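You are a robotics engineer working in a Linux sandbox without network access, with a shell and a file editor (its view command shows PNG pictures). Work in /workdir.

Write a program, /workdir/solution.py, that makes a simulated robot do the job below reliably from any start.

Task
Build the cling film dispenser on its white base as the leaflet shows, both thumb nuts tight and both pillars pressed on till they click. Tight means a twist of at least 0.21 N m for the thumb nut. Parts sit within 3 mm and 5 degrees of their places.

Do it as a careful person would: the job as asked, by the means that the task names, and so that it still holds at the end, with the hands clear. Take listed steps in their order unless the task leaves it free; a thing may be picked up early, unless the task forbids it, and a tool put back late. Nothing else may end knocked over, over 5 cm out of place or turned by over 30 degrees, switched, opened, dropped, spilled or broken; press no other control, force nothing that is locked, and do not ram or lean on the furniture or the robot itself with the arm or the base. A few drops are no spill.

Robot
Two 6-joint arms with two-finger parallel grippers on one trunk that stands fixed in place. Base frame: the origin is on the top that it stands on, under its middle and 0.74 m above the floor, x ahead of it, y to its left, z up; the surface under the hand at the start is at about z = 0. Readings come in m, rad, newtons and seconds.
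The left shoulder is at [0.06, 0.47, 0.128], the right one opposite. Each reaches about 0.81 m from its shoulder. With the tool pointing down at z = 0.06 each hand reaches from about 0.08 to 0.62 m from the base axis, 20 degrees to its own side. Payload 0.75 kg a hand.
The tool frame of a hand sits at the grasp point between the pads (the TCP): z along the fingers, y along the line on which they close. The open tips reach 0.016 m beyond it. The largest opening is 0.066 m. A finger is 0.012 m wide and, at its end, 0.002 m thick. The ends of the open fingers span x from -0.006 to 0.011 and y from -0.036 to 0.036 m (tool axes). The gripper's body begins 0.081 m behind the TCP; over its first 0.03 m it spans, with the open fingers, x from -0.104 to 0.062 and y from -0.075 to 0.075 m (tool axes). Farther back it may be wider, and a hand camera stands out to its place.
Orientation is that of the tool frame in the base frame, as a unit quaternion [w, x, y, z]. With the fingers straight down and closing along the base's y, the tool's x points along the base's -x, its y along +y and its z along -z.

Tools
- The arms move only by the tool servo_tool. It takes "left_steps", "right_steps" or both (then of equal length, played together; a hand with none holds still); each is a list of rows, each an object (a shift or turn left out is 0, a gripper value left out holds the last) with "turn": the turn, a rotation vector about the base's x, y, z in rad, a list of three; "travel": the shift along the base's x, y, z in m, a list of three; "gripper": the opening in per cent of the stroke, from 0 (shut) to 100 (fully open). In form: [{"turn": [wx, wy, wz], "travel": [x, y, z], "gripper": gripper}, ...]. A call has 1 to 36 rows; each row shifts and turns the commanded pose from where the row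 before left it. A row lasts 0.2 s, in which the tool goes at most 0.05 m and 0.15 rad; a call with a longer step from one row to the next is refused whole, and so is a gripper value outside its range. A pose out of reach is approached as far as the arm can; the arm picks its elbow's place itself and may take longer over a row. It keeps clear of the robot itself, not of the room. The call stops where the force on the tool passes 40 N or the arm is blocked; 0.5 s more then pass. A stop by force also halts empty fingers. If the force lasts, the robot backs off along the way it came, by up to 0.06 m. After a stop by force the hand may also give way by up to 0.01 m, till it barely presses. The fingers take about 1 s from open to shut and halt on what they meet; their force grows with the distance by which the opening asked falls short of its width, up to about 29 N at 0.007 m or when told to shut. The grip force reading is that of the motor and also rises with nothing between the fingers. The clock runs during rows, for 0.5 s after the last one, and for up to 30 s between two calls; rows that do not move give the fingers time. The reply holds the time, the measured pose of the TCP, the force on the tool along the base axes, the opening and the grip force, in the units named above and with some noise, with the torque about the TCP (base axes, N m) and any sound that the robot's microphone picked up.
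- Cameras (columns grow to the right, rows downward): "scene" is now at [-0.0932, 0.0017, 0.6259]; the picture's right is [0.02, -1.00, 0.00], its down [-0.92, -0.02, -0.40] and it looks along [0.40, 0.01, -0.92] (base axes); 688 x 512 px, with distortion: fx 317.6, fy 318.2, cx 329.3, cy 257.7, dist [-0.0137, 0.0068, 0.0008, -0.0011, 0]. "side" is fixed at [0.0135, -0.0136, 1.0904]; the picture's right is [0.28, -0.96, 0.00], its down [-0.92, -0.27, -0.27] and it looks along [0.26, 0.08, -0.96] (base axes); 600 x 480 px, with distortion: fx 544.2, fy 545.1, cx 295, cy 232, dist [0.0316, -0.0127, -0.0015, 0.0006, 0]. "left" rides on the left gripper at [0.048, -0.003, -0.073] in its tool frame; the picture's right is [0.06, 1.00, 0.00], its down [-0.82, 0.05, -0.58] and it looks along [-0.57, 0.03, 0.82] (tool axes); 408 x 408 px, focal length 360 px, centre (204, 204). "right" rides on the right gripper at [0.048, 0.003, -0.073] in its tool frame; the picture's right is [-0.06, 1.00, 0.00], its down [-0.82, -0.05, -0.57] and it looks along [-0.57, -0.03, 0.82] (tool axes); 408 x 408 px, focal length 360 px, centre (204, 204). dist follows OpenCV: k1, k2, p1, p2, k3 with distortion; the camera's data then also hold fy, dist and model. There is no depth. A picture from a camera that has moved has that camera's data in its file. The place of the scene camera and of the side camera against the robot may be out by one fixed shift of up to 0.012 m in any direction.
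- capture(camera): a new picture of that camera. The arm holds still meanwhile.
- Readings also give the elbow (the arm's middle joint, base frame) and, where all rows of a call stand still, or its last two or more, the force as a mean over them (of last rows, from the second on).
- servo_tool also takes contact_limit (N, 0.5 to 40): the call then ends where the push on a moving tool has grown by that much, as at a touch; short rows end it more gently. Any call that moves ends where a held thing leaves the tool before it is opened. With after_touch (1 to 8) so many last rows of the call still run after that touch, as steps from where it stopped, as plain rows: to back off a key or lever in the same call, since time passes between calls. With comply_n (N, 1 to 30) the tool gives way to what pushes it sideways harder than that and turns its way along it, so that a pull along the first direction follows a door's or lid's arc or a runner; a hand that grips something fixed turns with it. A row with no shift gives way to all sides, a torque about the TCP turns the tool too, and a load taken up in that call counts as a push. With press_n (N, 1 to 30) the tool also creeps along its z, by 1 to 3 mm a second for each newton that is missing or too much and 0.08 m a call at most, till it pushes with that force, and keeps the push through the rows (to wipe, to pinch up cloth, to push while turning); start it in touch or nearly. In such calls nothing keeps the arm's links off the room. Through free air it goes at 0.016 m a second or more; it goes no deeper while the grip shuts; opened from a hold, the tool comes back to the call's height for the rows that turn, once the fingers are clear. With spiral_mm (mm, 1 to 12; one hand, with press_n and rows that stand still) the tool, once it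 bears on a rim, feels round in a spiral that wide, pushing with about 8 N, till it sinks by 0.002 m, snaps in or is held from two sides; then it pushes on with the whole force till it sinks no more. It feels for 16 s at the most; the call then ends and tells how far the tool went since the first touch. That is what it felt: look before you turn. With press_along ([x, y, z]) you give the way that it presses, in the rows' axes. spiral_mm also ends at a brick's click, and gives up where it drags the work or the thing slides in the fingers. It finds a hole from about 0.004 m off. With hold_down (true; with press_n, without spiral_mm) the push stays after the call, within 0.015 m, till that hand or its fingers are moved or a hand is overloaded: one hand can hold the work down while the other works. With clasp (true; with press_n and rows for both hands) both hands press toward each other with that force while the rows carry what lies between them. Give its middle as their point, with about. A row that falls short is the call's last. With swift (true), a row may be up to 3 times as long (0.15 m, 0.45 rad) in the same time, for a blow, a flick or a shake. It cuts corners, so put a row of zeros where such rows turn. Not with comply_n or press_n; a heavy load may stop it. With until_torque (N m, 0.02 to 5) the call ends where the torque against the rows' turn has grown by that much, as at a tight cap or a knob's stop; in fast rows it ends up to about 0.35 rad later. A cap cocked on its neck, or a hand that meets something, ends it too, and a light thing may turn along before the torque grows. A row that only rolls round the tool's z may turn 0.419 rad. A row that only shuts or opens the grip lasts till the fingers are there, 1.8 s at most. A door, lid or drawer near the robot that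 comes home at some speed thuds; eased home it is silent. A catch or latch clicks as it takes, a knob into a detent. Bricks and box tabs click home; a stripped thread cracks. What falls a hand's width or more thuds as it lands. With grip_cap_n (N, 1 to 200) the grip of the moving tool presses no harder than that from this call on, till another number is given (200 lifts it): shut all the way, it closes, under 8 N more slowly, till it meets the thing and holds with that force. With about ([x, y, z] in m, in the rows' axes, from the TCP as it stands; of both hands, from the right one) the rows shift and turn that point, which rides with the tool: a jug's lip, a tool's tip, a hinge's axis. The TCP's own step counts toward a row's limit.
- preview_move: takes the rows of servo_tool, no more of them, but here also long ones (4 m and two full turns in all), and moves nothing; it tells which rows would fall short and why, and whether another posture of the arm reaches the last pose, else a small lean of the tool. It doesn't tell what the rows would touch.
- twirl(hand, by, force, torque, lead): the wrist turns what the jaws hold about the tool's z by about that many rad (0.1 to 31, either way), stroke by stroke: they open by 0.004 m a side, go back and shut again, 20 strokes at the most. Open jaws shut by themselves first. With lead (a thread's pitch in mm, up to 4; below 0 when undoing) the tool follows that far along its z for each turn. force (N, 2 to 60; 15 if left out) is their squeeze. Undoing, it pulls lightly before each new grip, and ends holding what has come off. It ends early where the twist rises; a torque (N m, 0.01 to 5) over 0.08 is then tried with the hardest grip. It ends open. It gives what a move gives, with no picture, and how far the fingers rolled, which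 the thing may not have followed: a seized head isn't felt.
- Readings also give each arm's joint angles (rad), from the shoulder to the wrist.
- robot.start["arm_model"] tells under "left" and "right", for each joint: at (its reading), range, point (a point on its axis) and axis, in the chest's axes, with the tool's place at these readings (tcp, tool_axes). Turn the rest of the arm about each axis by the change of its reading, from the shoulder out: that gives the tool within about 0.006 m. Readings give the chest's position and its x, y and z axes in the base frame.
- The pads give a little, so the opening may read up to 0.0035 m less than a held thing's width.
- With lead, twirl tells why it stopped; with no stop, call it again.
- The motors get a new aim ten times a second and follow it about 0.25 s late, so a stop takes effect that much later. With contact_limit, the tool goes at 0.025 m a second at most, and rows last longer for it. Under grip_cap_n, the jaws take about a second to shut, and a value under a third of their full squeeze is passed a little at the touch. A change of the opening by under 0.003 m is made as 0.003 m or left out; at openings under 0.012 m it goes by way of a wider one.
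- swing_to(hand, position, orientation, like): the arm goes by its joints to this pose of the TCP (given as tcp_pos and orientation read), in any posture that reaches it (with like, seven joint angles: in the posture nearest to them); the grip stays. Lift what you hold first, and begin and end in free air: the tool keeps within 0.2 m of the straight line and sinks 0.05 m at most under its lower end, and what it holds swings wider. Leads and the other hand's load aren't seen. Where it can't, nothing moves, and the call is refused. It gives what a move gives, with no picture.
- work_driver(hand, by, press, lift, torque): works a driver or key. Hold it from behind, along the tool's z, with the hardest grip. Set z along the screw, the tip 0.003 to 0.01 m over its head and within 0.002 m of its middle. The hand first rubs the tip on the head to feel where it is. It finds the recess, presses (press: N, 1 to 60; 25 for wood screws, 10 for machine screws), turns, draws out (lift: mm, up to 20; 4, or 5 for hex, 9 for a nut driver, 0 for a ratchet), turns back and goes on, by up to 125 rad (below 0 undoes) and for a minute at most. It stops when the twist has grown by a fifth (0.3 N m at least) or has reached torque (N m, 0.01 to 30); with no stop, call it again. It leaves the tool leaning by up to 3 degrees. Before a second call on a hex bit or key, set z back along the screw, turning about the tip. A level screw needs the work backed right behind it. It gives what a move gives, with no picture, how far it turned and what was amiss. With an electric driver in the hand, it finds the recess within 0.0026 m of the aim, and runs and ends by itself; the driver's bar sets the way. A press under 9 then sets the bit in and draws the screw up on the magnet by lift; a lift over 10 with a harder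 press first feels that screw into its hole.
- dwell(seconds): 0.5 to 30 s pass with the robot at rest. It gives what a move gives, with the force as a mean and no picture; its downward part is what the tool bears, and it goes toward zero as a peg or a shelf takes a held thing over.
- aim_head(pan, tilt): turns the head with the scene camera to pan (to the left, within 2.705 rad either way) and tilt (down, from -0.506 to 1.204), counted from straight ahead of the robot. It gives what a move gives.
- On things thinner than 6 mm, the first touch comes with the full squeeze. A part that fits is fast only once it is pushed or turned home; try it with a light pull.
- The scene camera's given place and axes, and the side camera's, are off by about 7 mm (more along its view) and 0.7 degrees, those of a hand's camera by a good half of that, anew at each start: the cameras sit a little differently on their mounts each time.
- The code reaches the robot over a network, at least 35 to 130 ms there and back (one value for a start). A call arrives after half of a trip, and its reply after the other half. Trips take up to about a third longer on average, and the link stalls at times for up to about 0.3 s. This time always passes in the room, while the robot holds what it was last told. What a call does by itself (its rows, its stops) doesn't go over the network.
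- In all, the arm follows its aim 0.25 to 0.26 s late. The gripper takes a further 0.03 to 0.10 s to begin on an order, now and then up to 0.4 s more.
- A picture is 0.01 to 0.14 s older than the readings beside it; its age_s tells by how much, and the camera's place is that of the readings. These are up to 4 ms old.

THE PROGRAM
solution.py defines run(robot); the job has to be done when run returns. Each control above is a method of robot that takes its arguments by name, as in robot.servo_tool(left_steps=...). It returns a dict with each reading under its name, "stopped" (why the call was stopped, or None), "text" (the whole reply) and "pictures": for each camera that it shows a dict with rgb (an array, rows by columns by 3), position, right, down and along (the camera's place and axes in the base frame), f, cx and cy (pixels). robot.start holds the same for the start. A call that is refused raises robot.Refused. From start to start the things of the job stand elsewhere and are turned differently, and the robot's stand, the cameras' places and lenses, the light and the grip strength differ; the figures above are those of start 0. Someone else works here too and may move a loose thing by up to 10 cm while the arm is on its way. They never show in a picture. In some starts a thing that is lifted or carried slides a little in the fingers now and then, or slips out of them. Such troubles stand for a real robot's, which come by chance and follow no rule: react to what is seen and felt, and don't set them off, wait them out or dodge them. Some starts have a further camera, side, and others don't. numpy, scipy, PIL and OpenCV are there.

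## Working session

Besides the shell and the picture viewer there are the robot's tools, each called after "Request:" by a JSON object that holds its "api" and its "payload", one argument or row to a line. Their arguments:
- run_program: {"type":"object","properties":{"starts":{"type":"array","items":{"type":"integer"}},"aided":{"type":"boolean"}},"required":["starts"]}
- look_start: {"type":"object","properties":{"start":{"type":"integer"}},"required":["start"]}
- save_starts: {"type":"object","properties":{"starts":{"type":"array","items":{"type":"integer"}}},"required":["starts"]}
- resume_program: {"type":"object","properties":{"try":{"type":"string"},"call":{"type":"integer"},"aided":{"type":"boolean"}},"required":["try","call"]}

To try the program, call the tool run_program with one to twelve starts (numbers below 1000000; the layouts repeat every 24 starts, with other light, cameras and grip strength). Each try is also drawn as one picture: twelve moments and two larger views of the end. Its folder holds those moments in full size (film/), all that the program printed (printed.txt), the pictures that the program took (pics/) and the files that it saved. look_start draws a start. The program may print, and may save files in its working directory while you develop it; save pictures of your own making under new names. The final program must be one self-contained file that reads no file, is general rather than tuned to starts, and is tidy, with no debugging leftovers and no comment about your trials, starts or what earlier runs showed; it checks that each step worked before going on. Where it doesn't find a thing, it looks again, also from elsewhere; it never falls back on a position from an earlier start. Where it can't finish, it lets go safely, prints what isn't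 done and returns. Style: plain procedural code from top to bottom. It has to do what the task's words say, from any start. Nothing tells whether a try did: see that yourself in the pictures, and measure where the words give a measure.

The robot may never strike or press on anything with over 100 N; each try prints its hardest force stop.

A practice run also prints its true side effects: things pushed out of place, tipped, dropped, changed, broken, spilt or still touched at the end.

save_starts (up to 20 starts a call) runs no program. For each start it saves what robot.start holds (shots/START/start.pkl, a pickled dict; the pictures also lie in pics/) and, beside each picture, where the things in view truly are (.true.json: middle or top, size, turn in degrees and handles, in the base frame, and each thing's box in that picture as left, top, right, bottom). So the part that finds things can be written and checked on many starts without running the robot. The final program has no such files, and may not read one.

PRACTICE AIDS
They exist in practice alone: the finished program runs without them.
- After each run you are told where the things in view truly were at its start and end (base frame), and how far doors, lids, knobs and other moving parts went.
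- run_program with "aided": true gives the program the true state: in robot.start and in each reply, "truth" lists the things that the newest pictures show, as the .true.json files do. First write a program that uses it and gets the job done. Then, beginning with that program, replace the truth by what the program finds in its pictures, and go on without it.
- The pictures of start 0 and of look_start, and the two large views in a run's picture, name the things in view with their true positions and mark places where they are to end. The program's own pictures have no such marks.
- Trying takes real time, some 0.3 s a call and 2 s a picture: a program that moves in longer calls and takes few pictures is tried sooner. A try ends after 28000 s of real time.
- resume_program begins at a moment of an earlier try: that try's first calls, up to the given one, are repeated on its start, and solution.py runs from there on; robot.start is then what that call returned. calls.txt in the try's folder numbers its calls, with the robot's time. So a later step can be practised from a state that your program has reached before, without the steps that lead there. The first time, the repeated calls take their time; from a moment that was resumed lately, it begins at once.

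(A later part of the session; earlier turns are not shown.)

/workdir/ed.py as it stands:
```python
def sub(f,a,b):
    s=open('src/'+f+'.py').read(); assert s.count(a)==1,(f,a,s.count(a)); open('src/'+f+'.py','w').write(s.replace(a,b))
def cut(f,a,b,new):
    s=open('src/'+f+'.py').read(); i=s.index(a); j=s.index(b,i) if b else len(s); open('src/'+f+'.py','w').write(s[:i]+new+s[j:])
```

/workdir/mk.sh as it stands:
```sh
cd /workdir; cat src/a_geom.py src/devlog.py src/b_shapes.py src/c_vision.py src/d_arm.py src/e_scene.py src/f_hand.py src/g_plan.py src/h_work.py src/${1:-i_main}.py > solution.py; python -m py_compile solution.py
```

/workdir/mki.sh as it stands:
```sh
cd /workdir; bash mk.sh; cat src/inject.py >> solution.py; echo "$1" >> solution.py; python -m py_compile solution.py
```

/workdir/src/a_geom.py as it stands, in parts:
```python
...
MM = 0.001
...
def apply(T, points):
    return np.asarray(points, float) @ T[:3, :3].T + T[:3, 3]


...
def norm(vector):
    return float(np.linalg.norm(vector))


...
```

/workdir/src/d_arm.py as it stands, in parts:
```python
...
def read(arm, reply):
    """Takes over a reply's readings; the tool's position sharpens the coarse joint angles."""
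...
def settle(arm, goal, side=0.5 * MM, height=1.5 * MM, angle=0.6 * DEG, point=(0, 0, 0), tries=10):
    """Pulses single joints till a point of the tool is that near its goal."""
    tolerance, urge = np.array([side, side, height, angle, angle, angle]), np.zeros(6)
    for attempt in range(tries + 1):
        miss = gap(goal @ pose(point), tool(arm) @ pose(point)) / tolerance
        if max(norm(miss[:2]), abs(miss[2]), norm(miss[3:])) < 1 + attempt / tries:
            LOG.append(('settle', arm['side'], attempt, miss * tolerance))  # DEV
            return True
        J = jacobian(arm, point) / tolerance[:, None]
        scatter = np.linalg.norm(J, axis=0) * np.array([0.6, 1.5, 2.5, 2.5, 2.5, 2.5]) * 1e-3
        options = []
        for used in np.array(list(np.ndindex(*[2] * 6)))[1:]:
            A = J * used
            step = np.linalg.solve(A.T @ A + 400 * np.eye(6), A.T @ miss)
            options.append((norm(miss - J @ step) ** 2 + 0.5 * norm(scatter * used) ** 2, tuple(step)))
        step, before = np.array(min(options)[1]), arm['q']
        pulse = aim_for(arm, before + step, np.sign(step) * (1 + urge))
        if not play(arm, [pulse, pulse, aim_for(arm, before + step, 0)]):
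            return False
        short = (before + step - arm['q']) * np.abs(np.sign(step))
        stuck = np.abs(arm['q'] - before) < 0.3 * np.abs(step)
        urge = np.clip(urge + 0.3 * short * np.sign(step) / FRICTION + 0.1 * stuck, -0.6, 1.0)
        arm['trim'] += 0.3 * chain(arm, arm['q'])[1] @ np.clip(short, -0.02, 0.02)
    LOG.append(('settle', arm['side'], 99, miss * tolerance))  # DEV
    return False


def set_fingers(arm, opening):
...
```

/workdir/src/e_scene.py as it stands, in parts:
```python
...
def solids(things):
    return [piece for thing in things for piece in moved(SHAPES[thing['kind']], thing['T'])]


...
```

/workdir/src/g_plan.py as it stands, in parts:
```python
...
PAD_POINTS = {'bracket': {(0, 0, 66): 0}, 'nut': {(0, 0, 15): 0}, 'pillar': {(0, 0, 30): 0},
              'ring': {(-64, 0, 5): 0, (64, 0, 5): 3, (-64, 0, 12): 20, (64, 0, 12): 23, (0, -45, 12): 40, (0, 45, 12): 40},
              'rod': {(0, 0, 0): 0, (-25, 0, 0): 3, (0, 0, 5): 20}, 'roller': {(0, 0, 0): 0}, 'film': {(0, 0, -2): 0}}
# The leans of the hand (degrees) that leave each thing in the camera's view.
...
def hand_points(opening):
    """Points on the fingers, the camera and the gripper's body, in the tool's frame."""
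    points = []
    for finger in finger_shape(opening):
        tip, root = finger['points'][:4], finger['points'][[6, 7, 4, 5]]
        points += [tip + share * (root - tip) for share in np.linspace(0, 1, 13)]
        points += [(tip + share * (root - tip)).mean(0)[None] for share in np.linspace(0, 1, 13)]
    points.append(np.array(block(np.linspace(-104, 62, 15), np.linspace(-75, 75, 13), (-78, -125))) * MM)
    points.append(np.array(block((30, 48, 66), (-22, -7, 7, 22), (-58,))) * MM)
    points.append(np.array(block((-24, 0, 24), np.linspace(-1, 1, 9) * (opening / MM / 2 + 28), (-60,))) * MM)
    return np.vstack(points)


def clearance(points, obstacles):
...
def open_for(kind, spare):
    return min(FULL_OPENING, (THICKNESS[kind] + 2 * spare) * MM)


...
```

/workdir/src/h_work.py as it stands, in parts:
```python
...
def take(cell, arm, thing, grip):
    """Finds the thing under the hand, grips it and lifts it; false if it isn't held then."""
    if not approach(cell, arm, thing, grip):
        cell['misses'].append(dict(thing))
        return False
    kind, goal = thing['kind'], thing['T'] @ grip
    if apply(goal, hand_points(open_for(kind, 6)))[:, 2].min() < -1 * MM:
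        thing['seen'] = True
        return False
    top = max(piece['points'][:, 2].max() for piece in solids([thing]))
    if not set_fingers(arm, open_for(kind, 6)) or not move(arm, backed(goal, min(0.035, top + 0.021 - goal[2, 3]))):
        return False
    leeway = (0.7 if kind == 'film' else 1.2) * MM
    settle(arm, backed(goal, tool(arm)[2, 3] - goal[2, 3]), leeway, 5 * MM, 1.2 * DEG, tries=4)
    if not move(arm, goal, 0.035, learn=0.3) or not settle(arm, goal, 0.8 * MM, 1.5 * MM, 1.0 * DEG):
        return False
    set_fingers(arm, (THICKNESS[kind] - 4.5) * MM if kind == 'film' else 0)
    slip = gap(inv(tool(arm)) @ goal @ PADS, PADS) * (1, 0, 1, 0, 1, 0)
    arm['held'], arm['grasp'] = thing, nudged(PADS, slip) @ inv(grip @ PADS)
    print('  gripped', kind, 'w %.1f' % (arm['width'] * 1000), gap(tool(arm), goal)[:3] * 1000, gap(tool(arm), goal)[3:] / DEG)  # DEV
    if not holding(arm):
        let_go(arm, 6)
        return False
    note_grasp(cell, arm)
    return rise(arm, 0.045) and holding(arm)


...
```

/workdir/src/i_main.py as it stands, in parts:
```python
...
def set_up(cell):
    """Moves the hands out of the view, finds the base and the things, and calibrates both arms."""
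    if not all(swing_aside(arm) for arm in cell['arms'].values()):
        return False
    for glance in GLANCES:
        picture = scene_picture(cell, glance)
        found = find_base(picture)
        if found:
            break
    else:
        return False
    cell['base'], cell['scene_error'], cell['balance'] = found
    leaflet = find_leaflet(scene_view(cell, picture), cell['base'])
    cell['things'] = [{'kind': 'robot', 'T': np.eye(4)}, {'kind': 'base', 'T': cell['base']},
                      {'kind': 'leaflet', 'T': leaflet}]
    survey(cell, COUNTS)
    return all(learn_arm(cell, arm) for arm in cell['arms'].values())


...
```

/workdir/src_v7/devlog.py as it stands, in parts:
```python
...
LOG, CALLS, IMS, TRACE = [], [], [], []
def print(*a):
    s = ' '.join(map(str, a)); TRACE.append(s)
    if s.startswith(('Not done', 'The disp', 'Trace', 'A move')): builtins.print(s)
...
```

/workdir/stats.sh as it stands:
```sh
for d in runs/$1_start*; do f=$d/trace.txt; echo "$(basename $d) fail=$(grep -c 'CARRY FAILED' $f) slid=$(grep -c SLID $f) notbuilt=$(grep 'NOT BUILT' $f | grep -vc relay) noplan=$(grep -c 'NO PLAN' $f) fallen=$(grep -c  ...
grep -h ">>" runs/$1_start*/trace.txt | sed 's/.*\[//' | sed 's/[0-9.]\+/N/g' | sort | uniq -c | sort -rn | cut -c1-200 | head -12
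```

```bash
cd /workdir && for f in runs/0{1,2}*/trace.txt; do awk -v f=$f '/^carry/{k=$3; n[k]++} /^SLID/{s[k]++} /^STOPPED.*held thing left/{l[k]++} END{for(k in n) print k,n[k],s[k]+0,l[k]+0}' $f; done | awk '{n[$1]+=$2;s[$1]+=$3;l[$1]+=$4} END{for(k in n)print k,"carries",n[k],"slid",s[k],"left",l[k]}'; grep -h -B2 "^SLID" runs/0{17,18,19,20,23,24,25}*/trace.txt | grep "fit_held nut" | head -20; cat an14.py
```

```text
rod carries 117 slid 10 left 5
pillar carries 156 slid 15 left 2
nut carries 228 slid 13 left 0
film carries 53 slid 4 left 0
ring carries 74 slid 8 left 2
roller carries 111 slid 12 left 4
bracket carries 269 slid 31 left 2
   fit_held nut 0.4 0.81 [-0.05 -0.03 -0.04] [ 0.01 -0.13 -0.02] w 27.7
   fit_held nut 4.0 0.95 [ 0.06 -0.02 -0.26] [-0.   -1.66 -0.04] w 27.7
   fit_held nut 0.4 0.72 [0.2  0.12 0.28] [ 0.    0.04 -0.01] w 27.4
   fit_held nut 4.0 0.81 [-0.95  0.2   1.8 ] [-0.02 -2.61 -0.05] w 27.4
from tools import *
import time
V=load('a_geom','b_shapes','c_vision','d_arm','e_scene','f_hand','g_plan','h_work','i_main',g={'LOG':[]}); globals().update(V)
np.set_printoptions(linewidth=220,suppress=True,precision=2)
NM={'side bracket':'bracket','cup ring':'ring','thumb nut':'nut','guide rod':'rod','narrow film roll':'film'}
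class R: pass
def make_cell(i):
    st=pickle.load(open(f'shots/{i}/start.pkl','rb')); p=st['pictures']['scene']
    B,E,W=find_base(p); v=make_view(p,stated_pose(p)@E,W)
    r=R(); r.start=st
    things=[{'kind':'robot','T':np.eye(4)},{'kind':'base','T':B},{'kind':'leaflet','T':find_leaflet(v,B)}]
    for t in truth(i):
        k=NM.get(t['name'],t['name'])
        if k not in COUNTS: continue
        c=t['centre']; yaw=t['yaw']*DEG
        if k=='bracket': continue
        things.append({'kind':k,'T':flat(c[0],c[1],REST_HEIGHT[k]*MM,yaw)})
    cell={'base':B,'things':things,'misses':[],'arms':{s:make_arm(r,s) for s in('left','right')}}
    things+=find_things(cell,v,'bracket')
    return cell
if __name__=='__main__':
  for i in map(int,sys.argv[1:]):
    cell=make_cell(i); B=cell['base']; o='%d (%d,%d,%d) '%(i,*(B[:2,3]*1000),yaw_of(B)/DEG); t0=time.time()
    for name,kind,seat in job_steps():
        o+=kind[:3]+' '
        for k in range(3):
            p=choose(cell,kind,B@seat)
            if p is None: o+='NONE|'; break
            o+='%s%.0f/%d'%(p['arm']['side'][0],p['cost'],round(np.arcsin(p['grip'][0,2]*np.sign(-p['grip'][0,0]))/DEG))+('o' if (kind=='rod' and p['grip'][0,3]<-.02) or (kind=='ring' and p['grip'][0,3]>0) else '')
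            p['thing']['T']=p['end']; p['thing']['seen']=True
            if p['relay']: o+='>'
            else: p['thing']['built']=True; o+='|'; break
    print(o,'%.0fs'%(time.time()-t0),flush=True)
```

```bash
cd /workdir && python - <<'E'
import glob,re,collections,numpy as np
big=collections.defaultdict(list); n=collections.Counter()
for f in sorted(glob.glob('runs/0[12]*/trace.txt')):
    L=open(f).read().split('\n')
    for i,l in enumerate(L):
        if l.startswith('  gripped'): n[l.split()[1]]+=1
        if l.startswith('SLID') and 'fit_held' in L[i-1]:
            p=L[i-1].replace('[',' ').replace(']',' ').split(); v=np.array(p[4:10],float)
            if np.linalg.norm(v[:3])>2.2 or abs(v[4])>5: big[p[1]].append((f[5:16],v[0],v[2],v[4]))
for k in n: print(k,n[k],len(big[k]),[(a,float(b),float(c),float(d)) for a,b,c,d in big[k]][:8])
E
```

```text
bracket 240 25 [('014_start10', 0.36, 5.51, 0.52), ('014_start10', 1.26, 8.99, 0.33), ('014_start11', -0.74, 2.81, -0.25), ('014_start13', -0.1, 2.93, -0.6), ('014_start15', 2.47, -10.07, -0.14), ('014_start15', -2.47, 4.56, 1.91), ('014_start16', -0.36, 7.7, 0.88), ('014_start4/', 0.13, 2.89, -0.45)]
nut 161 9 [('014_start10', 3.94, -6.78, -1.85), ('014_start10', 3.21, -6.49, 0.65), ('014_start10', 3.72, -6.96, -1.64), ('014_start10', 3.62, -6.97, -1.48), ('014_start10', 4.46, -6.91, -8.46), ('014_start10', -0.44, -0.6, -7.37), ('014_start8/', -2.01, 0.28, 10.46), ('026_start5/', -1.52, 2.96, 3.37)]
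pillar 135 6 [('014_start11', -0.24, 4.67, 0.25), ('014_start11', -2.08, -1.77, 0.45), ('014_start15', 1.27, -2.92, -3.49), ('014_start15', 2.24, -4.25, -1.85), ('014_start4/', 1.2, -2.28, -2.48), ('020_start26', -1.84, 3.06, 0.33)]
ring 64 4 [('014_start7/', -2.62, 3.51, -1.55), ('014_start7/', 2.1, -0.88, -3.73), ('014_start7/', 1.92, -1.85, -2.31), ('015_start22', 0.6, -0.04, 7.9)]
roller 109 11 [('014_start14', 0.81, -0.6, -7.29), ('014_start16', 0.55, 3.7, 1.27), ('015_start10', -0.14, 3.02, 1.79), ('015_start23', 0.72, 2.99, 1.81), ('017_start40', 0.09, 0.36, -7.33), ('019_start16', 2.86, 6.47, 0.27), ('019_start16', 2.21, 2.54, 13.62), ('019_start16', 2.01, 3.24, 8.52)]
rod 110 5 [('015_start19', 5.49, -1.07, -1.24), ('015_start2/', 4.72, -0.47, -0.28), ('015_start9/', 3.21, -0.29, 3.08), ('020_start30', 2.75, -0.84, 2.83), ('020_start37', 3.18, -0.97, -3.48)]
film 53 4 [('014_start13', -3.69, -7.49, 6.39), ('015_start23', -0.35, -5.64, 3.58), ('017_start23', -0.29, -5.0, 3.68), ('017_start31', 0.25, -5.76, 2.82)]
```

```bash
cd /workdir && nproc && (seq 0 23 | xargs -P 4 -n 6 python an14.py | sort -n > v/plan_before.txt) && python - <<'E'
from ed import *
sub('g_plan',"""        points += [tip + share * (root - tip) for share in np.linspace(0, 1, 13)]
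        points += [(tip + share * (root - tip)).mean(0)[None] for share in np.linspace(0, 1, 13)]
""","""        sections = np.linspace(tip, root, 13)
        points.append(np.linspace(sections[:, :2], sections[:, 2:], 5).reshape(-1, 3))
""")
sub('g_plan',"""(-64, 0, 12): 20, (64, 0, 12): 23, (0, -45""","""(-64, 0, 12): 20, (64, 0, 12): 23,
                       (0, -45""")
E
(seq 0 23 | xargs -P 4 -n 6 python an14.py | sort -n > v/plan_after.txt); diff <(sed 's/ [0-9]*s$//' v/plan_before.txt) <(sed 's/ [0-9]*s$//' v/plan_after.txt); cat v/plan_after.txt | cut -c1-200
```

```text
2
8c8
< 7 (306,46,0) bra r1/10>l1/10|bra r0/0|nut r2/0>l4/0|nut r2/0|pil l1/12|pil r0/0|rin r2/-8|rol l1/0|rol l1/0|rod l4/10|rod l3/0|fil l1/0|
---
> 7 (306,46,0) bra r1/10>l1/10|bra r0/0|nut r2/0>l4/0|nut r2/0|pil l1/12|pil r0/0|rin r3/-8|rol l1/0|rol l1/0|rod l4/10|rod l3/0|fil l1/0|
16c16
< 15 (319,52,0) bra r1/10>l1/10|bra r1/0|nut r2/0>l4/0|nut r2/0|pil l4/24|pil r0/0|rin r2/8|rol l1/0|rol l1/0|rod l5/10|rod l2/0|fil l1/0|
---
> 15 (319,52,0) bra r1/10>l1/10|bra r1/0|nut r2/0>l4/0|nut r2/0|pil l4/24|pil r0/0|rin r3/8|rol l1/0|rol l1/0|rod l5/10|rod l2/0|fil l1/0|
0 (316,89,0) bra r1/10>l1/10|bra r2/10|nut l7/-24|nut r6/-12|pil l3/12|pil r0/0|rin r3/8|rol l0/0|rol l1/0|rod l3/0|rod l2/0|fil l0/0| 20s
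1 (298,-45,0) bra r7/20|bra r0/0|nut r2/0>l4/0|nut r2/0|pil r0/0|pil r0/0|rin r4/8|rol l3/10|rol l2/10|rod l12/20o|rod l3/10|fil l5/20| 31s
2 (315,43,0) bra r1/10>l1/10|bra r0/0|nut l6/-24|nut r2/0|pil r4/24|pil r0/0|rin r2/-8|rol l1/0|rol l1/0|rod l5/10|rod l2/0|fil l1/10| 21s
3 (304,47,0) bra r1/10>l1/10|bra r0/0|nut l3/-12|nut r2/0|pil l4/12|pil r0/0|rin r3/8|rol l1/0|rol l1/0|rod l4/10|rod l2/0|fil l1/0| 19s
4 (314,41,0) bra r1/10>l1/10|bra NONE|nut l3/-12|nut r0/0|pil r4/24|pil r0/0|rin r2/-8|rol l1/0|rol l1/0|rod l5/10|rod l5/0|fil l1/10| 17s
5 (301,60,0) bra r1/10>l1/10|bra NONE|nut r2/0>l4/0|nut r0/0|pil r4/24|pil r0/0|rin r2/-8|rol l0/0|rol l1/0|rod l4/0|rod l2/0|fil l0/0| 23s
6 (315,-50,0) bra r8/28|bra r0/0|nut l8/-24|nut r2/0|pil r0/0|pil r0/0|rin r2/-8|rol l4/20|rol l2/10|rod l14/28|rod l4/10|fil l6/20| 22s
7 (306,46,0) bra r1/10>l1/10|bra r0/0|nut r2/0>l4/0|nut r2/0|pil l1/12|pil r0/0|rin r3/-8|rol l1/0|rol l1/0|rod l4/10|rod l3/0|fil l1/0| 31s
8 (308,48,0) bra r1/10>l1/10|bra r1/10|nut l7/-24|nut r2/0|pil r4/24|pil r0/0|rin r3/-8|rol l1/0|rol l1/0|rod l5/10|rod l2/0|fil l1/0| 21s
9 (310,48,0) bra r1/10>l1/10|bra r4/-20|nut l5/-12|nut r2/0|pil l0/0|pil r0/0|rin r3/-8|rol l0/0|rol l1/0|rod l4/10|rod l2/0|fil l1/0| 20s
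10 (315,96,0) bra r2/10>l1/10|bra r3/10|nut l4/12|nut r2/0|pil l0/0|pil r0/0|rin r3/8|rol l0/0|rol l1/0|rod l3/0|rod l2/0|fil l0/0| 20s
11 (305,56,0) bra r1/-10>l1/10|bra r1/0|nut l4/-12|nut r2/0|pil r4/24|pil r0/0|rin r2/-8|rol l0/0|rol l1/0|rod l4/10|rod l2/0|fil l0/0| 19s
12 (310,-6,0) bra r1/10>l1/10|bra r0/0|nut r2/0>l4/0|nut r2/0|pil r1/12|pil r0/0|rin r3/8|rol l1/10|rol l1/10|rod l8/20|rod l2/0|fil l3/10| 30s
13 (322,56,0) bra r1/10>l1/10|bra r1/10|nut r2/0>l4/0|nut r2/0|pil l2/12|pil r0/0|rin r3/8|rol l1/0|rol l1/0|rod l5/10|rod l2/0|fil l1/0| 28s
14 (308,39,0) bra r1/10>l1/10|bra r0/0|nut l6/-24|nut r2/0|pil r4/12|pil r0/0|rin r2/-8|rol l1/0|rol l1/0|rod l5/10|rod l2/0|fil l1/10| 22s
15 (319,52,0) bra r1/10>l1/10|bra r1/0|nut r2/0>l4/0|nut r2/0|pil l4/24|pil r0/0|rin r3/8|rol l1/0|rol l1/0|rod l5/10|rod l2/0|fil l1/0| 25s
16 (309,-56,0) bra r6/20|bra r0/0|nut r2/0>l4/0|nut r3/0|pil r0/0|pil r1/-12|rin r3/8|rol l4/20|rol l3/10|rod l14/28|rod l4/10|fil l6/20| 29s
17 (305,-47,0) bra r8/28|bra r0/0|nut r2/0>l4/0|nut r2/0|pil r0/0|pil r0/0|rin r3/8|rol l3/10|rol l2/10|rod l12/28|rod l3/10|fil l5/20| 12s
18 (312,-61,0) bra r6/20|bra r0/0|nut l7/-24|nut r2/0|pil r0/0|pil r0/0|rin r2/-8|rol l4/20|rol l3/10|rod l15/28|rod l4/10|fil l6/20| 21s
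19 (310,45,0) bra r1/10>l1/10|bra r0/0|nut r2/0>l4/0|nut r2/0|pil r4/24|pil r0/0|rin r2/-8|rol l1/0|rol l1/0|rod l5/10|rod l2/0|fil l1/0| 29s
20 (307,104,0) bra r2/10>l1/0|bra r4/20|nut l5/12|nut r2/0|pil l4/24|pil r0/0|rin r3/8|rol l0/0|rol l1/0|rod l3/0|rod l2/0|fil l1/0| 20s
21 (319,49,0) bra r1/10>l1/10|bra r1/0|nut l3/-12|nut r2/0|pil l0/0|pil r0/0|rin r3/8|rol l1/0|rol l1/0|rod l5/10|rod l2/0|fil l1/10| 20s
22 (306,90,0) bra r1/10>l1/10|bra r2/10|nut l4/-12|nut r2/0|pil l0/0|pil r0/0|rin r3/8|rol l0/0|rol l1/0|rod l3/0|rod l2/0|fil l0/0| 20s
23 (315,47,0) bra r1/10>l1/10|bra r1/10|nut r2/0>l4/0|nut r2/0|pil r4/24|pil r0/0|rin r3/8|rol l1/0|rol l1/0|rod l5/10|rod l3/0|fil l1/0| 22s
```

```bash
cd /workdir && python - <<'E'
from ed import *
sub('d_arm',"""    tolerance, urge = np.array([side, side, height, angle, angle, angle]), np.zeros(6)
""","""    tolerance, urge, trim = np.array([side, side, height, angle, angle, angle]), np.zeros(6), arm['trim'].copy()
""")
sub('d_arm',"""    LOG.append(('settle', arm['side'], 99, miss * tolerance))  # DEV
""","""    LOG.append(('settle', arm['side'], 99, miss * tolerance))  # DEV
    # Something may be in the way, so the shortfall tells nothing about the arm.
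    arm['trim'] = trim
""")
sub('h_work',"""    if apply(goal, hand_points(open_for(kind, 6)))[:, 2].min() < -1 * MM:
        thing['seen'] = True
""","""    built = solids(other for other in cell['things'] if other.get('built'))
    if clearance(apply(goal, hand_points(open_for(kind, 6))), built) < -1.5 * MM:
        print('NO ROOM')  # DEV
        thing['seen'] = True
""")
sub('i_main',"{'kind': 'base', 'T': cell['base']},","{'kind': 'base', 'T': cell['base'], 'built': True},")
E
bash mki.sh "SCRIPT.update({'ring':['beside']})"
```

```text
(no output)
```

Request:
{"api": "run_program", "payload": {
  "starts": [18,21,5,9],
  "aided": true
}}

```text
start 18: the program ran to its end; ended at 1582 s after 732 calls; force stops 0; side effects: none; picture: runs/027_start18/film.png
truly, at the start (base frame, m): side bracket middle [0.376, -0.301, 0.039], turned 98.0 degrees; side bracket middle [0.456, -0.41, 0.039], turned -78.0 degrees; cup ring middle [0.293, -0.504, 0.018], turned -92.0 degrees; roller middle [0.245, 0.297, 0.026], turned -81.0 degrees; guide rod middle [0.19, 0.288, 0.026], turned -81.0 degrees; roller middle [0.306, 0.306, 0.026], turned -81.0 degrees; guide rod middle [0.36, 0.314, 0.026], turned -81.0 degrees; narrow film roll middle [0.432, 0.325, 0.037], turned -81.0 degrees; thumb nut middle [0.061, -0.137, 0.01], turned -63.0 degrees; pillar middle [0.271, -0.264, 0.029], turned -67.0 degrees; thumb nut middle [0.192, -0.327, 0.01], turned -102.0 degrees; pillar middle [0.258, -0.349, 0.029], turned -63.0 degrees; leaflet middle [0.584, -0.095, 0.133], turned -89.0 degrees; roller rack middle [0.317, 0.308, 0.016], turned -81.0 degrees; ring stand middle [0.293, -0.504, 0.007], turned -92.0 degrees
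truly, at the end (base frame, m): side bracket middle [0.366, 0.073, 0.049], turned 90.0 degrees; side bracket middle [0.365, -0.173, 0.049], turned -90.0 degrees; cup ring middle [0.242, -0.05, 0.059], turned 90.0 degrees; roller middle [0.387, -0.051, 0.077], turned -90.0 degrees; guide rod middle [0.313, -0.05, 0.077], turned -90.0 degrees; roller middle [0.344, -0.051, 0.077], turned -90.0 degrees; guide rod middle [0.419, -0.05, 0.077], turned -90.0 degrees; narrow film roll middle [0.366, -0.049, 0.113], turned -90.0 degrees; thumb nut middle [0.366, 0.088, 0.026], turned -67.0 degrees; pillar middle [0.242, 0.018, 0.039], turned -38.0 degrees; thumb nut middle [0.366, -0.188, 0.026], turned -115.0 degrees; pillar middle [0.242, -0.118, 0.039], turned -34.0 degrees; ring stand middle [0.293, -0.504, 0.007], turned -92.0 degrees; roller rack middle [0.318, 0.308, 0.016], turned -81.0 degrees
The dispenser is built.

start 21: the program ran to its end; ended at 1639 s after 771 calls; force stops 0; side effects: none; picture: runs/027_start21/film.png
truly, at the start (base frame, m): side bracket middle [0.37, -0.197, 0.039], turned 94.0 degrees; side bracket middle [0.428, -0.343, 0.039], turned -52.0 degrees; cup ring middle [0.246, -0.404, 0.018], turned -105.0 degrees; roller middle [0.369, 0.375, 0.026], turned -103.0 degrees; guide rod middle [0.315, 0.387, 0.026], turned -103.0 degrees; roller middle [0.429, 0.361, 0.026], turned -103.0 degrees; guide rod middle [0.483, 0.349, 0.026], turned -103.0 degrees; narrow film roll middle [0.553, 0.333, 0.037], turned -103.0 degrees; thumb nut middle [0.104, -0.039, 0.01], turned -84.0 degrees; pillar middle [0.151, -0.044, 0.029], turned -62.0 degrees; thumb nut middle [0.068, -0.147, 0.01], turned -56.0 degrees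; pillar middle [0.146, -0.167, 0.029], turned -71.0 degrees; roller rack middle [0.44, 0.359, 0.016], turned -103.0 degrees; leaflet middle [0.581, -0.001, 0.133], turned -91.0 degrees; ring stand middle [0.246, -0.404, 0.007], turned -105.0 degrees
truly, at the end (base frame, m): side bracket middle [0.366, 0.173, 0.049], turned 90.0 degrees; side bracket middle [0.367, -0.073, 0.049], turned -90.0 degrees; cup ring middle [0.242, 0.051, 0.059], turned 90.0 degrees; roller middle [0.388, 0.05, 0.077], turned -90.0 degrees; guide rod middle [0.314, 0.05, 0.077], turned -90.0 degrees; roller middle [0.345, 0.05, 0.077], turned -90.0 degrees; guide rod middle [0.419, 0.049, 0.077], turned -90.0 degrees; narrow film roll middle [0.367, 0.051, 0.113], turned 90.0 degrees; thumb nut middle [0.366, 0.188, 0.026], turned -17.0 degrees; pillar middle [0.242, 0.118, 0.039], turned -32.0 degrees; thumb nut middle [0.366, -0.088, 0.026], turned -87.0 degrees; pillar middle [0.242, -0.018, 0.039], turned -73.0 degrees; ring stand middle [0.246, -0.404, 0.007], turned -105.0 degrees; roller rack middle [0.44, 0.358, 0.016], turned -103.0 degrees
The dispenser is built.

start 5: the program ran to its end; ended at 611 s after 255 calls; force stops 0; side effects: none; picture: runs/027_start5/film.png
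truly, at the start (base frame, m): side bracket middle [0.365, -0.217, 0.039], turned 98.0 degrees; side bracket middle [0.434, -0.369, 0.039], turned -111.0 degrees; cup ring middle [0.276, -0.378, 0.018], turned -82.0 degrees; roller middle [0.348, 0.368, 0.026], turned -77.0 degrees; guide rod middle [0.294, 0.356, 0.026], turned -77.0 degrees; roller middle [0.409, 0.381, 0.026], turned -77.0 degrees; guide rod middle [0.462, 0.393, 0.026], turned -77.0 degrees; narrow film roll middle [0.533, 0.409, 0.037], turned -77.0 degrees; thumb nut middle [0.174, -0.185, 0.01], turned -83.0 degrees; pillar middle [0.258, -0.162, 0.029], turned -102.0 degrees; thumb nut middle [0.192, -0.241, 0.01], turned -111.0 degrees; pillar middle [0.26, -0.216, 0.029], turned -84.0 degrees; leaflet middle [0.58, -0.048, 0.133], turned -90.0 degrees; roller rack middle [0.419, 0.384, 0.016], turned -77.0 degrees; ring stand middle [0.276, -0.378, 0.007], turned -82.0 degrees
truly, at the end (base frame, m): side bracket middle [0.366, -0.289, 0.043], turned 98.0 degrees; side bracket middle [0.365, 0.174, 0.049], turned 90.0 degrees; cup ring middle [0.276, -0.378, 0.018], turned -82.0 degrees; roller middle [0.348, 0.368, 0.026], turned -77.0 degrees; guide rod middle [0.294, 0.356, 0.026], turned -77.0 degrees; roller middle [0.409, 0.381, 0.026], turned -77.0 degrees; guide rod middle [0.462, 0.393, 0.026], turned -77.0 degrees; narrow film roll middle [0.533, 0.409, 0.037], turned -77.0 degrees; thumb nut middle [0.174, -0.185, 0.01], turned -83.0 degrees; pillar middle [0.258, -0.162, 0.029], turned -102.0 degrees; thumb nut middle [0.192, -0.241, 0.01], turned -111.0 degrees; pillar middle [0.26, -0.216, 0.029], turned -84.0 degrees; ring stand middle [0.276, -0.378, 0.007], turned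 -82.0 degrees; roller rack middle [0.419, 0.384, 0.016], turned -77.0 degrees
Not done: right side bracket, left thumb nut, right thumb nut, left pillar, right pillar, cup ring, far roller, near roller, far rod, near rod, film roll

start 9: the program ran to its end; ended at 1695 s after 839 calls; force stops 0; side effects: none; picture: runs/027_start9/film.png
truly, at the start (base frame, m): side bracket middle [0.365, -0.204, 0.039], turned 95.0 degrees; side bracket middle [0.498, -0.299, 0.039], turned -86.0 degrees; cup ring middle [0.24, -0.374, 0.018], turned -87.0 degrees; roller middle [0.291, 0.373, 0.026], turned -69.0 degrees; guide rod middle [0.24, 0.353, 0.026], turned -69.0 degrees; roller middle [0.349, 0.395, 0.026], turned -69.0 degrees; guide rod middle [0.4, 0.415, 0.026], turned -69.0 degrees; narrow film roll middle [0.468, 0.441, 0.037], turned -69.0 degrees; thumb nut middle [0.115, -0.126, 0.01], turned -61.0 degrees; pillar middle [0.134, -0.044, 0.029], turned -69.0 degrees; thumb nut middle [0.175, -0.214, 0.01], turned -74.0 degrees; pillar middle [0.248, -0.173, 0.029], turned -109.0 degrees; leaflet middle [0.56, -0.024, 0.133], turned -90.0 degrees; roller rack middle [0.359, 0.399, 0.016], turned -69.0 degrees; ring stand middle [0.24, -0.374, 0.007], turned -87.0 degrees
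truly, at the end (base frame, m): side bracket middle [0.366, 0.173, 0.049], turned 90.0 degrees; side bracket middle [0.366, -0.073, 0.049], turned -90.0 degrees; cup ring middle [0.242, 0.05, 0.059], turned -90.0 degrees; roller middle [0.388, 0.048, 0.077], turned -90.0 degrees; guide rod middle [0.313, 0.05, 0.077], turned -90.0 degrees; roller middle [0.345, 0.05, 0.077], turned -90.0 degrees; guide rod middle [0.419, 0.048, 0.077], turned -90.0 degrees; narrow film roll middle [0.367, 0.05, 0.113], turned -90.0 degrees; thumb nut middle [0.366, 0.188, 0.026], turned -111.0 degrees; pillar middle [0.242, 0.118, 0.039], turned -38.0 degrees; thumb nut middle [0.366, -0.088, 0.026], turned -64.0 degrees; pillar middle [0.242, -0.018, 0.039], turned -110.0 degrees; roller rack middle [0.359, 0.399, 0.016], turned -69.0 degrees; ring stand middle [0.24, -0.374, 0.007], turned -87.0 degrees
The dispenser is built.
```

```bash
cd /workdir && bash stats.sh 027 | head -4; sed -n '17,200p' runs/027_start5/trace.txt | grep -v "^  base\|lower" | cut -c1-210 | head -90
```

```text
027_start18 fail=1 slid=2 notbuilt=1 noplan=0 fallen=0 stop=0 bottoms=13 blind=0 descents=14 carries=13 [ring CARRY FAILED taken  544] 
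027_start21 fail=1 slid=1 notbuilt=2 noplan=0 fallen=0 stop=0 bottoms=16 blind=0 descents=17 carries=15 [ring CARRY FAILED taken  541] 
027_start5 fail=10 slid=0 notbuilt=5 noplan=2 fallen=0 stop=1 bottoms=2 blind=0 descents=2 carries=12 [bracket CARRY FAILED   48] [bracket CARRY FAILED   58] [bracket CARRY FAILED   121] [bracket CARRY FAILED   155] [bracket CARRY FAILED   163] [bracket CARRY FAILED   170] [bracket CARRY FAILED   204] [bracket CARRY FAILED   213] [bracket CARRY FAILED   221] [bracket CARRY FAILED   253] 
027_start9 fail=2 slid=3 notbuilt=3 noplan=0 fallen=0 stop=0 bottoms=15 blind=0 descents=18 carries=16 [ring CARRY FAILED taken  597] [ring CARRY FAILED   608] 
right errors [-10.06  16.54  -0.42   0.14   2.13   1.59   0.11   5.19 -43.26  12.61  11.72  -0.22  -0.33   0.16  -4.07  -0.08   0.37] misfit [ 3.    3.59  4.81  6.95 11.34  2.76  0.68]
survey rin(260,-367,97;0.1) bra(431,-333,157;0.1) bra(356,-237,7;0.1) pil(246,-205,0;0.2) pil(245,-151,0;0.2) nut(161,-172,0;0.2) nut(178,-229,-1;0.2) rod(458,405,100;0.1) rod(290,367,101;0.2) fil(534,421,108;0
carry right bracket cost 0.5 relay lean 0.0 q [0.61 0.17 1.88 0.04 1.07 0.48] [1.03 0.66 1.06 0.04 1.41 1.03] 38
  locate bracket 0.99 [ 0.4   0.48 -0.2 ] [ 0.04  0.28 -0.34] sd [0.15 0.1  0.29]
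  gripped bracket w 5.5 [0.84 0.09 0.18] [ 0.08 -0.02  0.2 ]
   fit_held bracket 0.7 0.95 [-0.28 -0.06  0.28] [0.14 0.03 0.14] w 5.5
   >> 47 servo_tool ['stopped in row 10 (right hand): the held thing left the tool; the commanded pose is now the measured one']
STOPPED stopped in row 10 (right hand): the held thing left the tool; the commanded pose is now the measured one
CARRY FAILED   48
  look over bracket [ 0.36 -0.24] [(array([ 349.69, -247.74,    2.9 ]), 10, np.True_, 0.28)] 54
NOT BUILT relay 55
survey rin(260,-367,97;0.1) bra(428,-343,167;0.1) pil(246,-205,0;0.2) pil(245,-151,0;0.2) nut(161,-172,0;0.2) nut(178,-229,-1;0.2) rod(459,402,100;0.1) rod(290,367,101;0.2) fil(534,421,107;0.2) rol(343,380,101;
carry right bracket cost 6.2 relay lean 0.0 q [0.59 0.15 1.95 0.04 1.02 0.41] [ 1.04  0.71  1.    0.04  1.41 -0.53] 56
  locate bracket 0.26 [-2.29 -2.21 -0.01] [0.02 0.01 8.26] sd [0.44 0.5  0.35]
CARRY FAILED   58
NOT BUILT relay 61
survey rin(260,-367,97;0.1) bra(428,-343,167;0.1) bra(351,-256,-172;0.3) pil(246,-205,0;0.2) pil(245,-151,0;0.2) nut(161,-172,0;0.2) nut(178,-229,-2;0.2) rod(459,402,101;0.1) rod(290,367,101;0.2) fil(534,421,10
carry right bracket cost 1.0 relay lean 0.0 q [0.28 0.23 1.8  0.04 1.09 0.49] [ 1.03  0.66  1.06  0.04  1.4  -2.11] 62
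  locate bracket 0.95 [0.43 1.85 0.02] [ 0.3  0.3 -0.2] sd [0.17 0.1  0.29]
  gripped bracket w 5.5 [ 0.11 -0.46 -0.22] [ 0.05 -0.38 -0.22]
   fit_held bracket 0.7 0.91 [-0.36  0.09  0.63] [ 0.21  0.34 -0.04] w 5.5
   fit_held bracket 0.4 0.97 [-0.13 -0.11  0.42] [-0.07 -0.21  0.11] w 5.5
   fit_held bracket 4.0 0.96 [ 0.04 -0.11  0.56] [-0.06 -0.42  0.11] w 5.5
   fit_held bracket 0.4 0.95 [-0.23 -0.04  0.49] [-0.24 -0.43 -0.11] w 5.5
   fit_held bracket 4.0 0.93 [ 0.45 -0.03  1.7 ] [ 0.08 -1.35 -0.13] w 5.5
  at bottom True [-0.23 -1.53 -0.39] [-0.06 -0.09  0.19]
NOT BUILT relay 87
survey rin(260,-367,97;0.1) bra(349,-256,-172;0.3) pil(246,-205,0;0.2) pil(245,-151,0;0.2) nut(161,-172,1;0.2) nut(178,-229,-1;0.2) rod(459,402,100;0.1) rod(290,367,101;0.2) fil(534,421,108;0.2) rol(343,380,101
carry left bracket cost 1.6  lean 10.0 q [ 1.12  0.69  1.03 -0.17  1.35  1.16] [ 0.89  0.3   1.67 -0.17  1.06  0.96] 88
  locate bracket 0.99 [-0.18 -2.07 -0.23] [0.03 0.28 0.16] sd [0.18 0.11 0.29]
  gripped bracket w 5.5 [-0.14 -0.58 -1.45] [ 0.05 -0.33 -0.36]
   fit_held bracket 0.7 0.95 [ 0.26 -0.23 -0.12] [-0.37  0.09 -0.14] w 5.5
   fit_held bracket 0.4 0.91 [-0.01  0.    0.03] [ 0.09 -0.02 -0.08] w 5.5
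   fit_held bracket 4.0 0.94 [-0.22 -0.01  0.01] [ 0.08  0.13 -0.16] w 5.5
   fit_held bracket 0.4 0.88 [0.21 0.04 0.09] [-0.13  0.33  0.04] w 5.5
   fit_held bracket 4.0 0.92 [-0.24  0.07  0.32] [-0.18  0.49  0.02] w 5.5
  at bottom True [-1.26  0.02  0.02] [-0.16  0.21 -0.2 ]
  level 0.91 loose 0.96 [ 1.18  1.66 -3.45]
  seated bracket 0.91 [-0.66  0.69 -0.15] [ 0.02  0.14 -0.01]
Done: left side bracket
survey rin(260,-367,97;0.1) bra(349,-256,-173;0.3) pil(246,-205,0;0.2) pil(246,-151,0;0.2) nut(161,-172,1;0.1) nut(178,-229,-1;0.2) rod(458,405,100;0.1) rod(290,367,101;0.2) fil(534,421,107;0.2) rol(343,380,101
carry right bracket cost 0.9  lean -10.0 q [ 0.63  0.04  2.08 -0.07  0.86  0.56] [ 1.    0.56  1.25 -0.11  1.23  1.04] 119
  locate bracket 0.21 [  4.29 -16.03   0.02] [-0.03 -0.01  0.07] sd [0.88 0.28 0.35]
CARRY FAILED   121
  look over bracket [ 0.35 -0.26] [] 125
NOT BUILT  126
survey rin(260,-367,97;0.1) pil(246,-205,0;0.2) pil(245,-151,0;0.2) nut(161,-172,0;0.2) nut(178,-229,-1;0.2) rod(459,402,100;0.1) rod(290,367,101;0.2) fil(534,421,107;0.2) rol(343,380,101;0.1) rol(404,393,101;0
  look over bracket (0.15, np.float64(0.12)) [] 135
  look over bracket (0.22, np.float64(0.36)) [] 137
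  look over bracket (0.45, np.float64(0.4)) [] 139
  look over bracket (0.4, np.float64(0.12)) [] 141
  look over bracket (0.15, np.float64(-0.12)) [] 144
  look over bracket (0.22, np.float64(-0.36)) [] 146
  look over bracket (0.45, np.float64(-0.4)) [] 148
  look over bracket (0.4, np.float64(-0.12)) [] 150
NO PLAN
survey rin(260,-367,97;0.1) bra(351,-256,-173;0.3) pil(246,-205,0;0.2) pil(246,-151,0;0.3) nut(161,-172,1;0.1) nut(178,-229,-1;0.2) rod(459,403,100;0.1) rod(290,365,101;0.2) fil(530,428,98;0.2) rol(343,380,101;
carry right bracket cost 1.7  lean 0.0 q [0.58 0.13 1.94 0.04 1.05 0.45] [0.94 0.63 1.11 0.04 1.38 0.94] 153
  locate bracket 0.21 [  0.82 -15.32   0.01] [-0.02 -0.    0.07] sd [0.79 0.24 0.35]
CARRY FAILED   155
  look over bracket [ 0.35 -0.26] [(array([ 351.14, -255.75,    2.9 ]), 17, np.True_, 0.31)] 159
NOT BUILT  160
survey rin(260,-367,97;0.1) pil(246,-205,0;0.2) pil(246,-151,0;0.3) nut(161,-172,1;0.1) nut(178,-229,0;0.2) rod(459,401,101;0.1) rod(290,365,101;0.2) fil(534,421,106;0.2) rol(343,380,101;0.1) rol(404,393,101;0.
carry right bracket cost 6.5 relay lean 10.0 q [ 0.6   0.05  2.1  -0.03  0.81  0.35] [ 1.    0.59  1.23  0.14  1.16 -0.6 ] 161
  locate bracket 0.31 [-2.31 -1.22  0.01] [-0.04 -0.02  3.31] sd [0.51 0.36 0.35]
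CARRY FAILED   163
NOT BUILT relay 166
survey rin(260,-367,97;0.1) bra(350,-255,-172;0.3) pil(246,-205,0;0.2) pil(246,-151,0;0.3) nut(161,-172,1;0.1) nut(178,-229,-1;0.2) rod(458,404,101;0.1) rod(290,365,101;0.2) fil(529,419,101;0.2) rol(343,380,101
carry right bracket cost 1.8  lean 0.0 q [ 0.58  0.13  1.94  0.04  1.05 -2.69] [ 0.94  0.63  1.11  0.04  1.38 -2.2 ] 167
  locate bracket 0.26 [ -0.35 -15.1   -0.01] [ 0.12 -0.01  2.35] sd [0.86 0.3  0.35]
CARRY FAILED   170
  look over bracket [ 0.35 -0.26] [] 174
NOT BUILT  175
survey rin(260,-367,97;0.1) pil(246,-205,0;0.2) pil(246,-151,0;0.3) nut(161,-172,1;0.1) nut(178,-229,0;0.2) rod(459,403,100;0.1) rod(290,365,101;0.2) fil(534,421,106;0.2) rol(343,380,101;0.1) rol(404,393,102;0.
  look over bracket (0.15, np.float64(0.12)) [] 184
  look over bracket (0.22, np.float64(0.36)) [] 186
  look over bracket (0.45, np.float64(0.4)) [] 188
  look over bracket (0.4, np.float64(0.12)) [] 190
  look over bracket (0.15, np.float64(-0.12)) [] 193
  look over bracket (0.22, np.float64(-0.36)) [(array([ 393.38, -132.54,    2.9 ]), 84, np.True_, 0.54)] 195
  look over bracket (0.45, np.float64(-0.4)) [] 197
  look over bracket (0.4, np.float64(-0.12)) [] 199
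NO PLAN
survey rin(260,-367,97;0.1) bra(350,-256,-173;0.3) pil(246,-205,0;0.2) pil(246,-151,0;0.3) nut(161,-172,0;0.1) nut(178,-229,0;0.2) rod(459,403,100;0.1) rod(290,367,101;0.2) fil(530,419,100;0.2) rol(343,380,101;
carry right bracket cost 2.1  lean 10.0 q [0.54 0.22 1.82 0.12 1.24 0.38] [0.89 0.72 0.95 0.18 1.55 0.88] 202
  locate bracket 0.23 [ -0.93 -15.53   0.01] [-0.01  0.    0.17] sd [0.59 0.23 0.35]
CARRY FAILED   204
  look over bracket [ 0.35 -0.26] [(array([ 350.42, -248.25,    2.9 ]), 11, np.True_, 0.3)] 208
NOT BUILT  209
survey rin(260,-367,97;0.1) pil(246,-205,0;0.2) pil(246,-151,0;0.3) nut(161,-172,0;0.1) nut(178,-229,-1;0.2) rod(459,402,100;0.1) rod(290,366,101;0.2) fil(529,419,101;0.2) rol(343,380,101;0.1) rol(404,393,101;0
```

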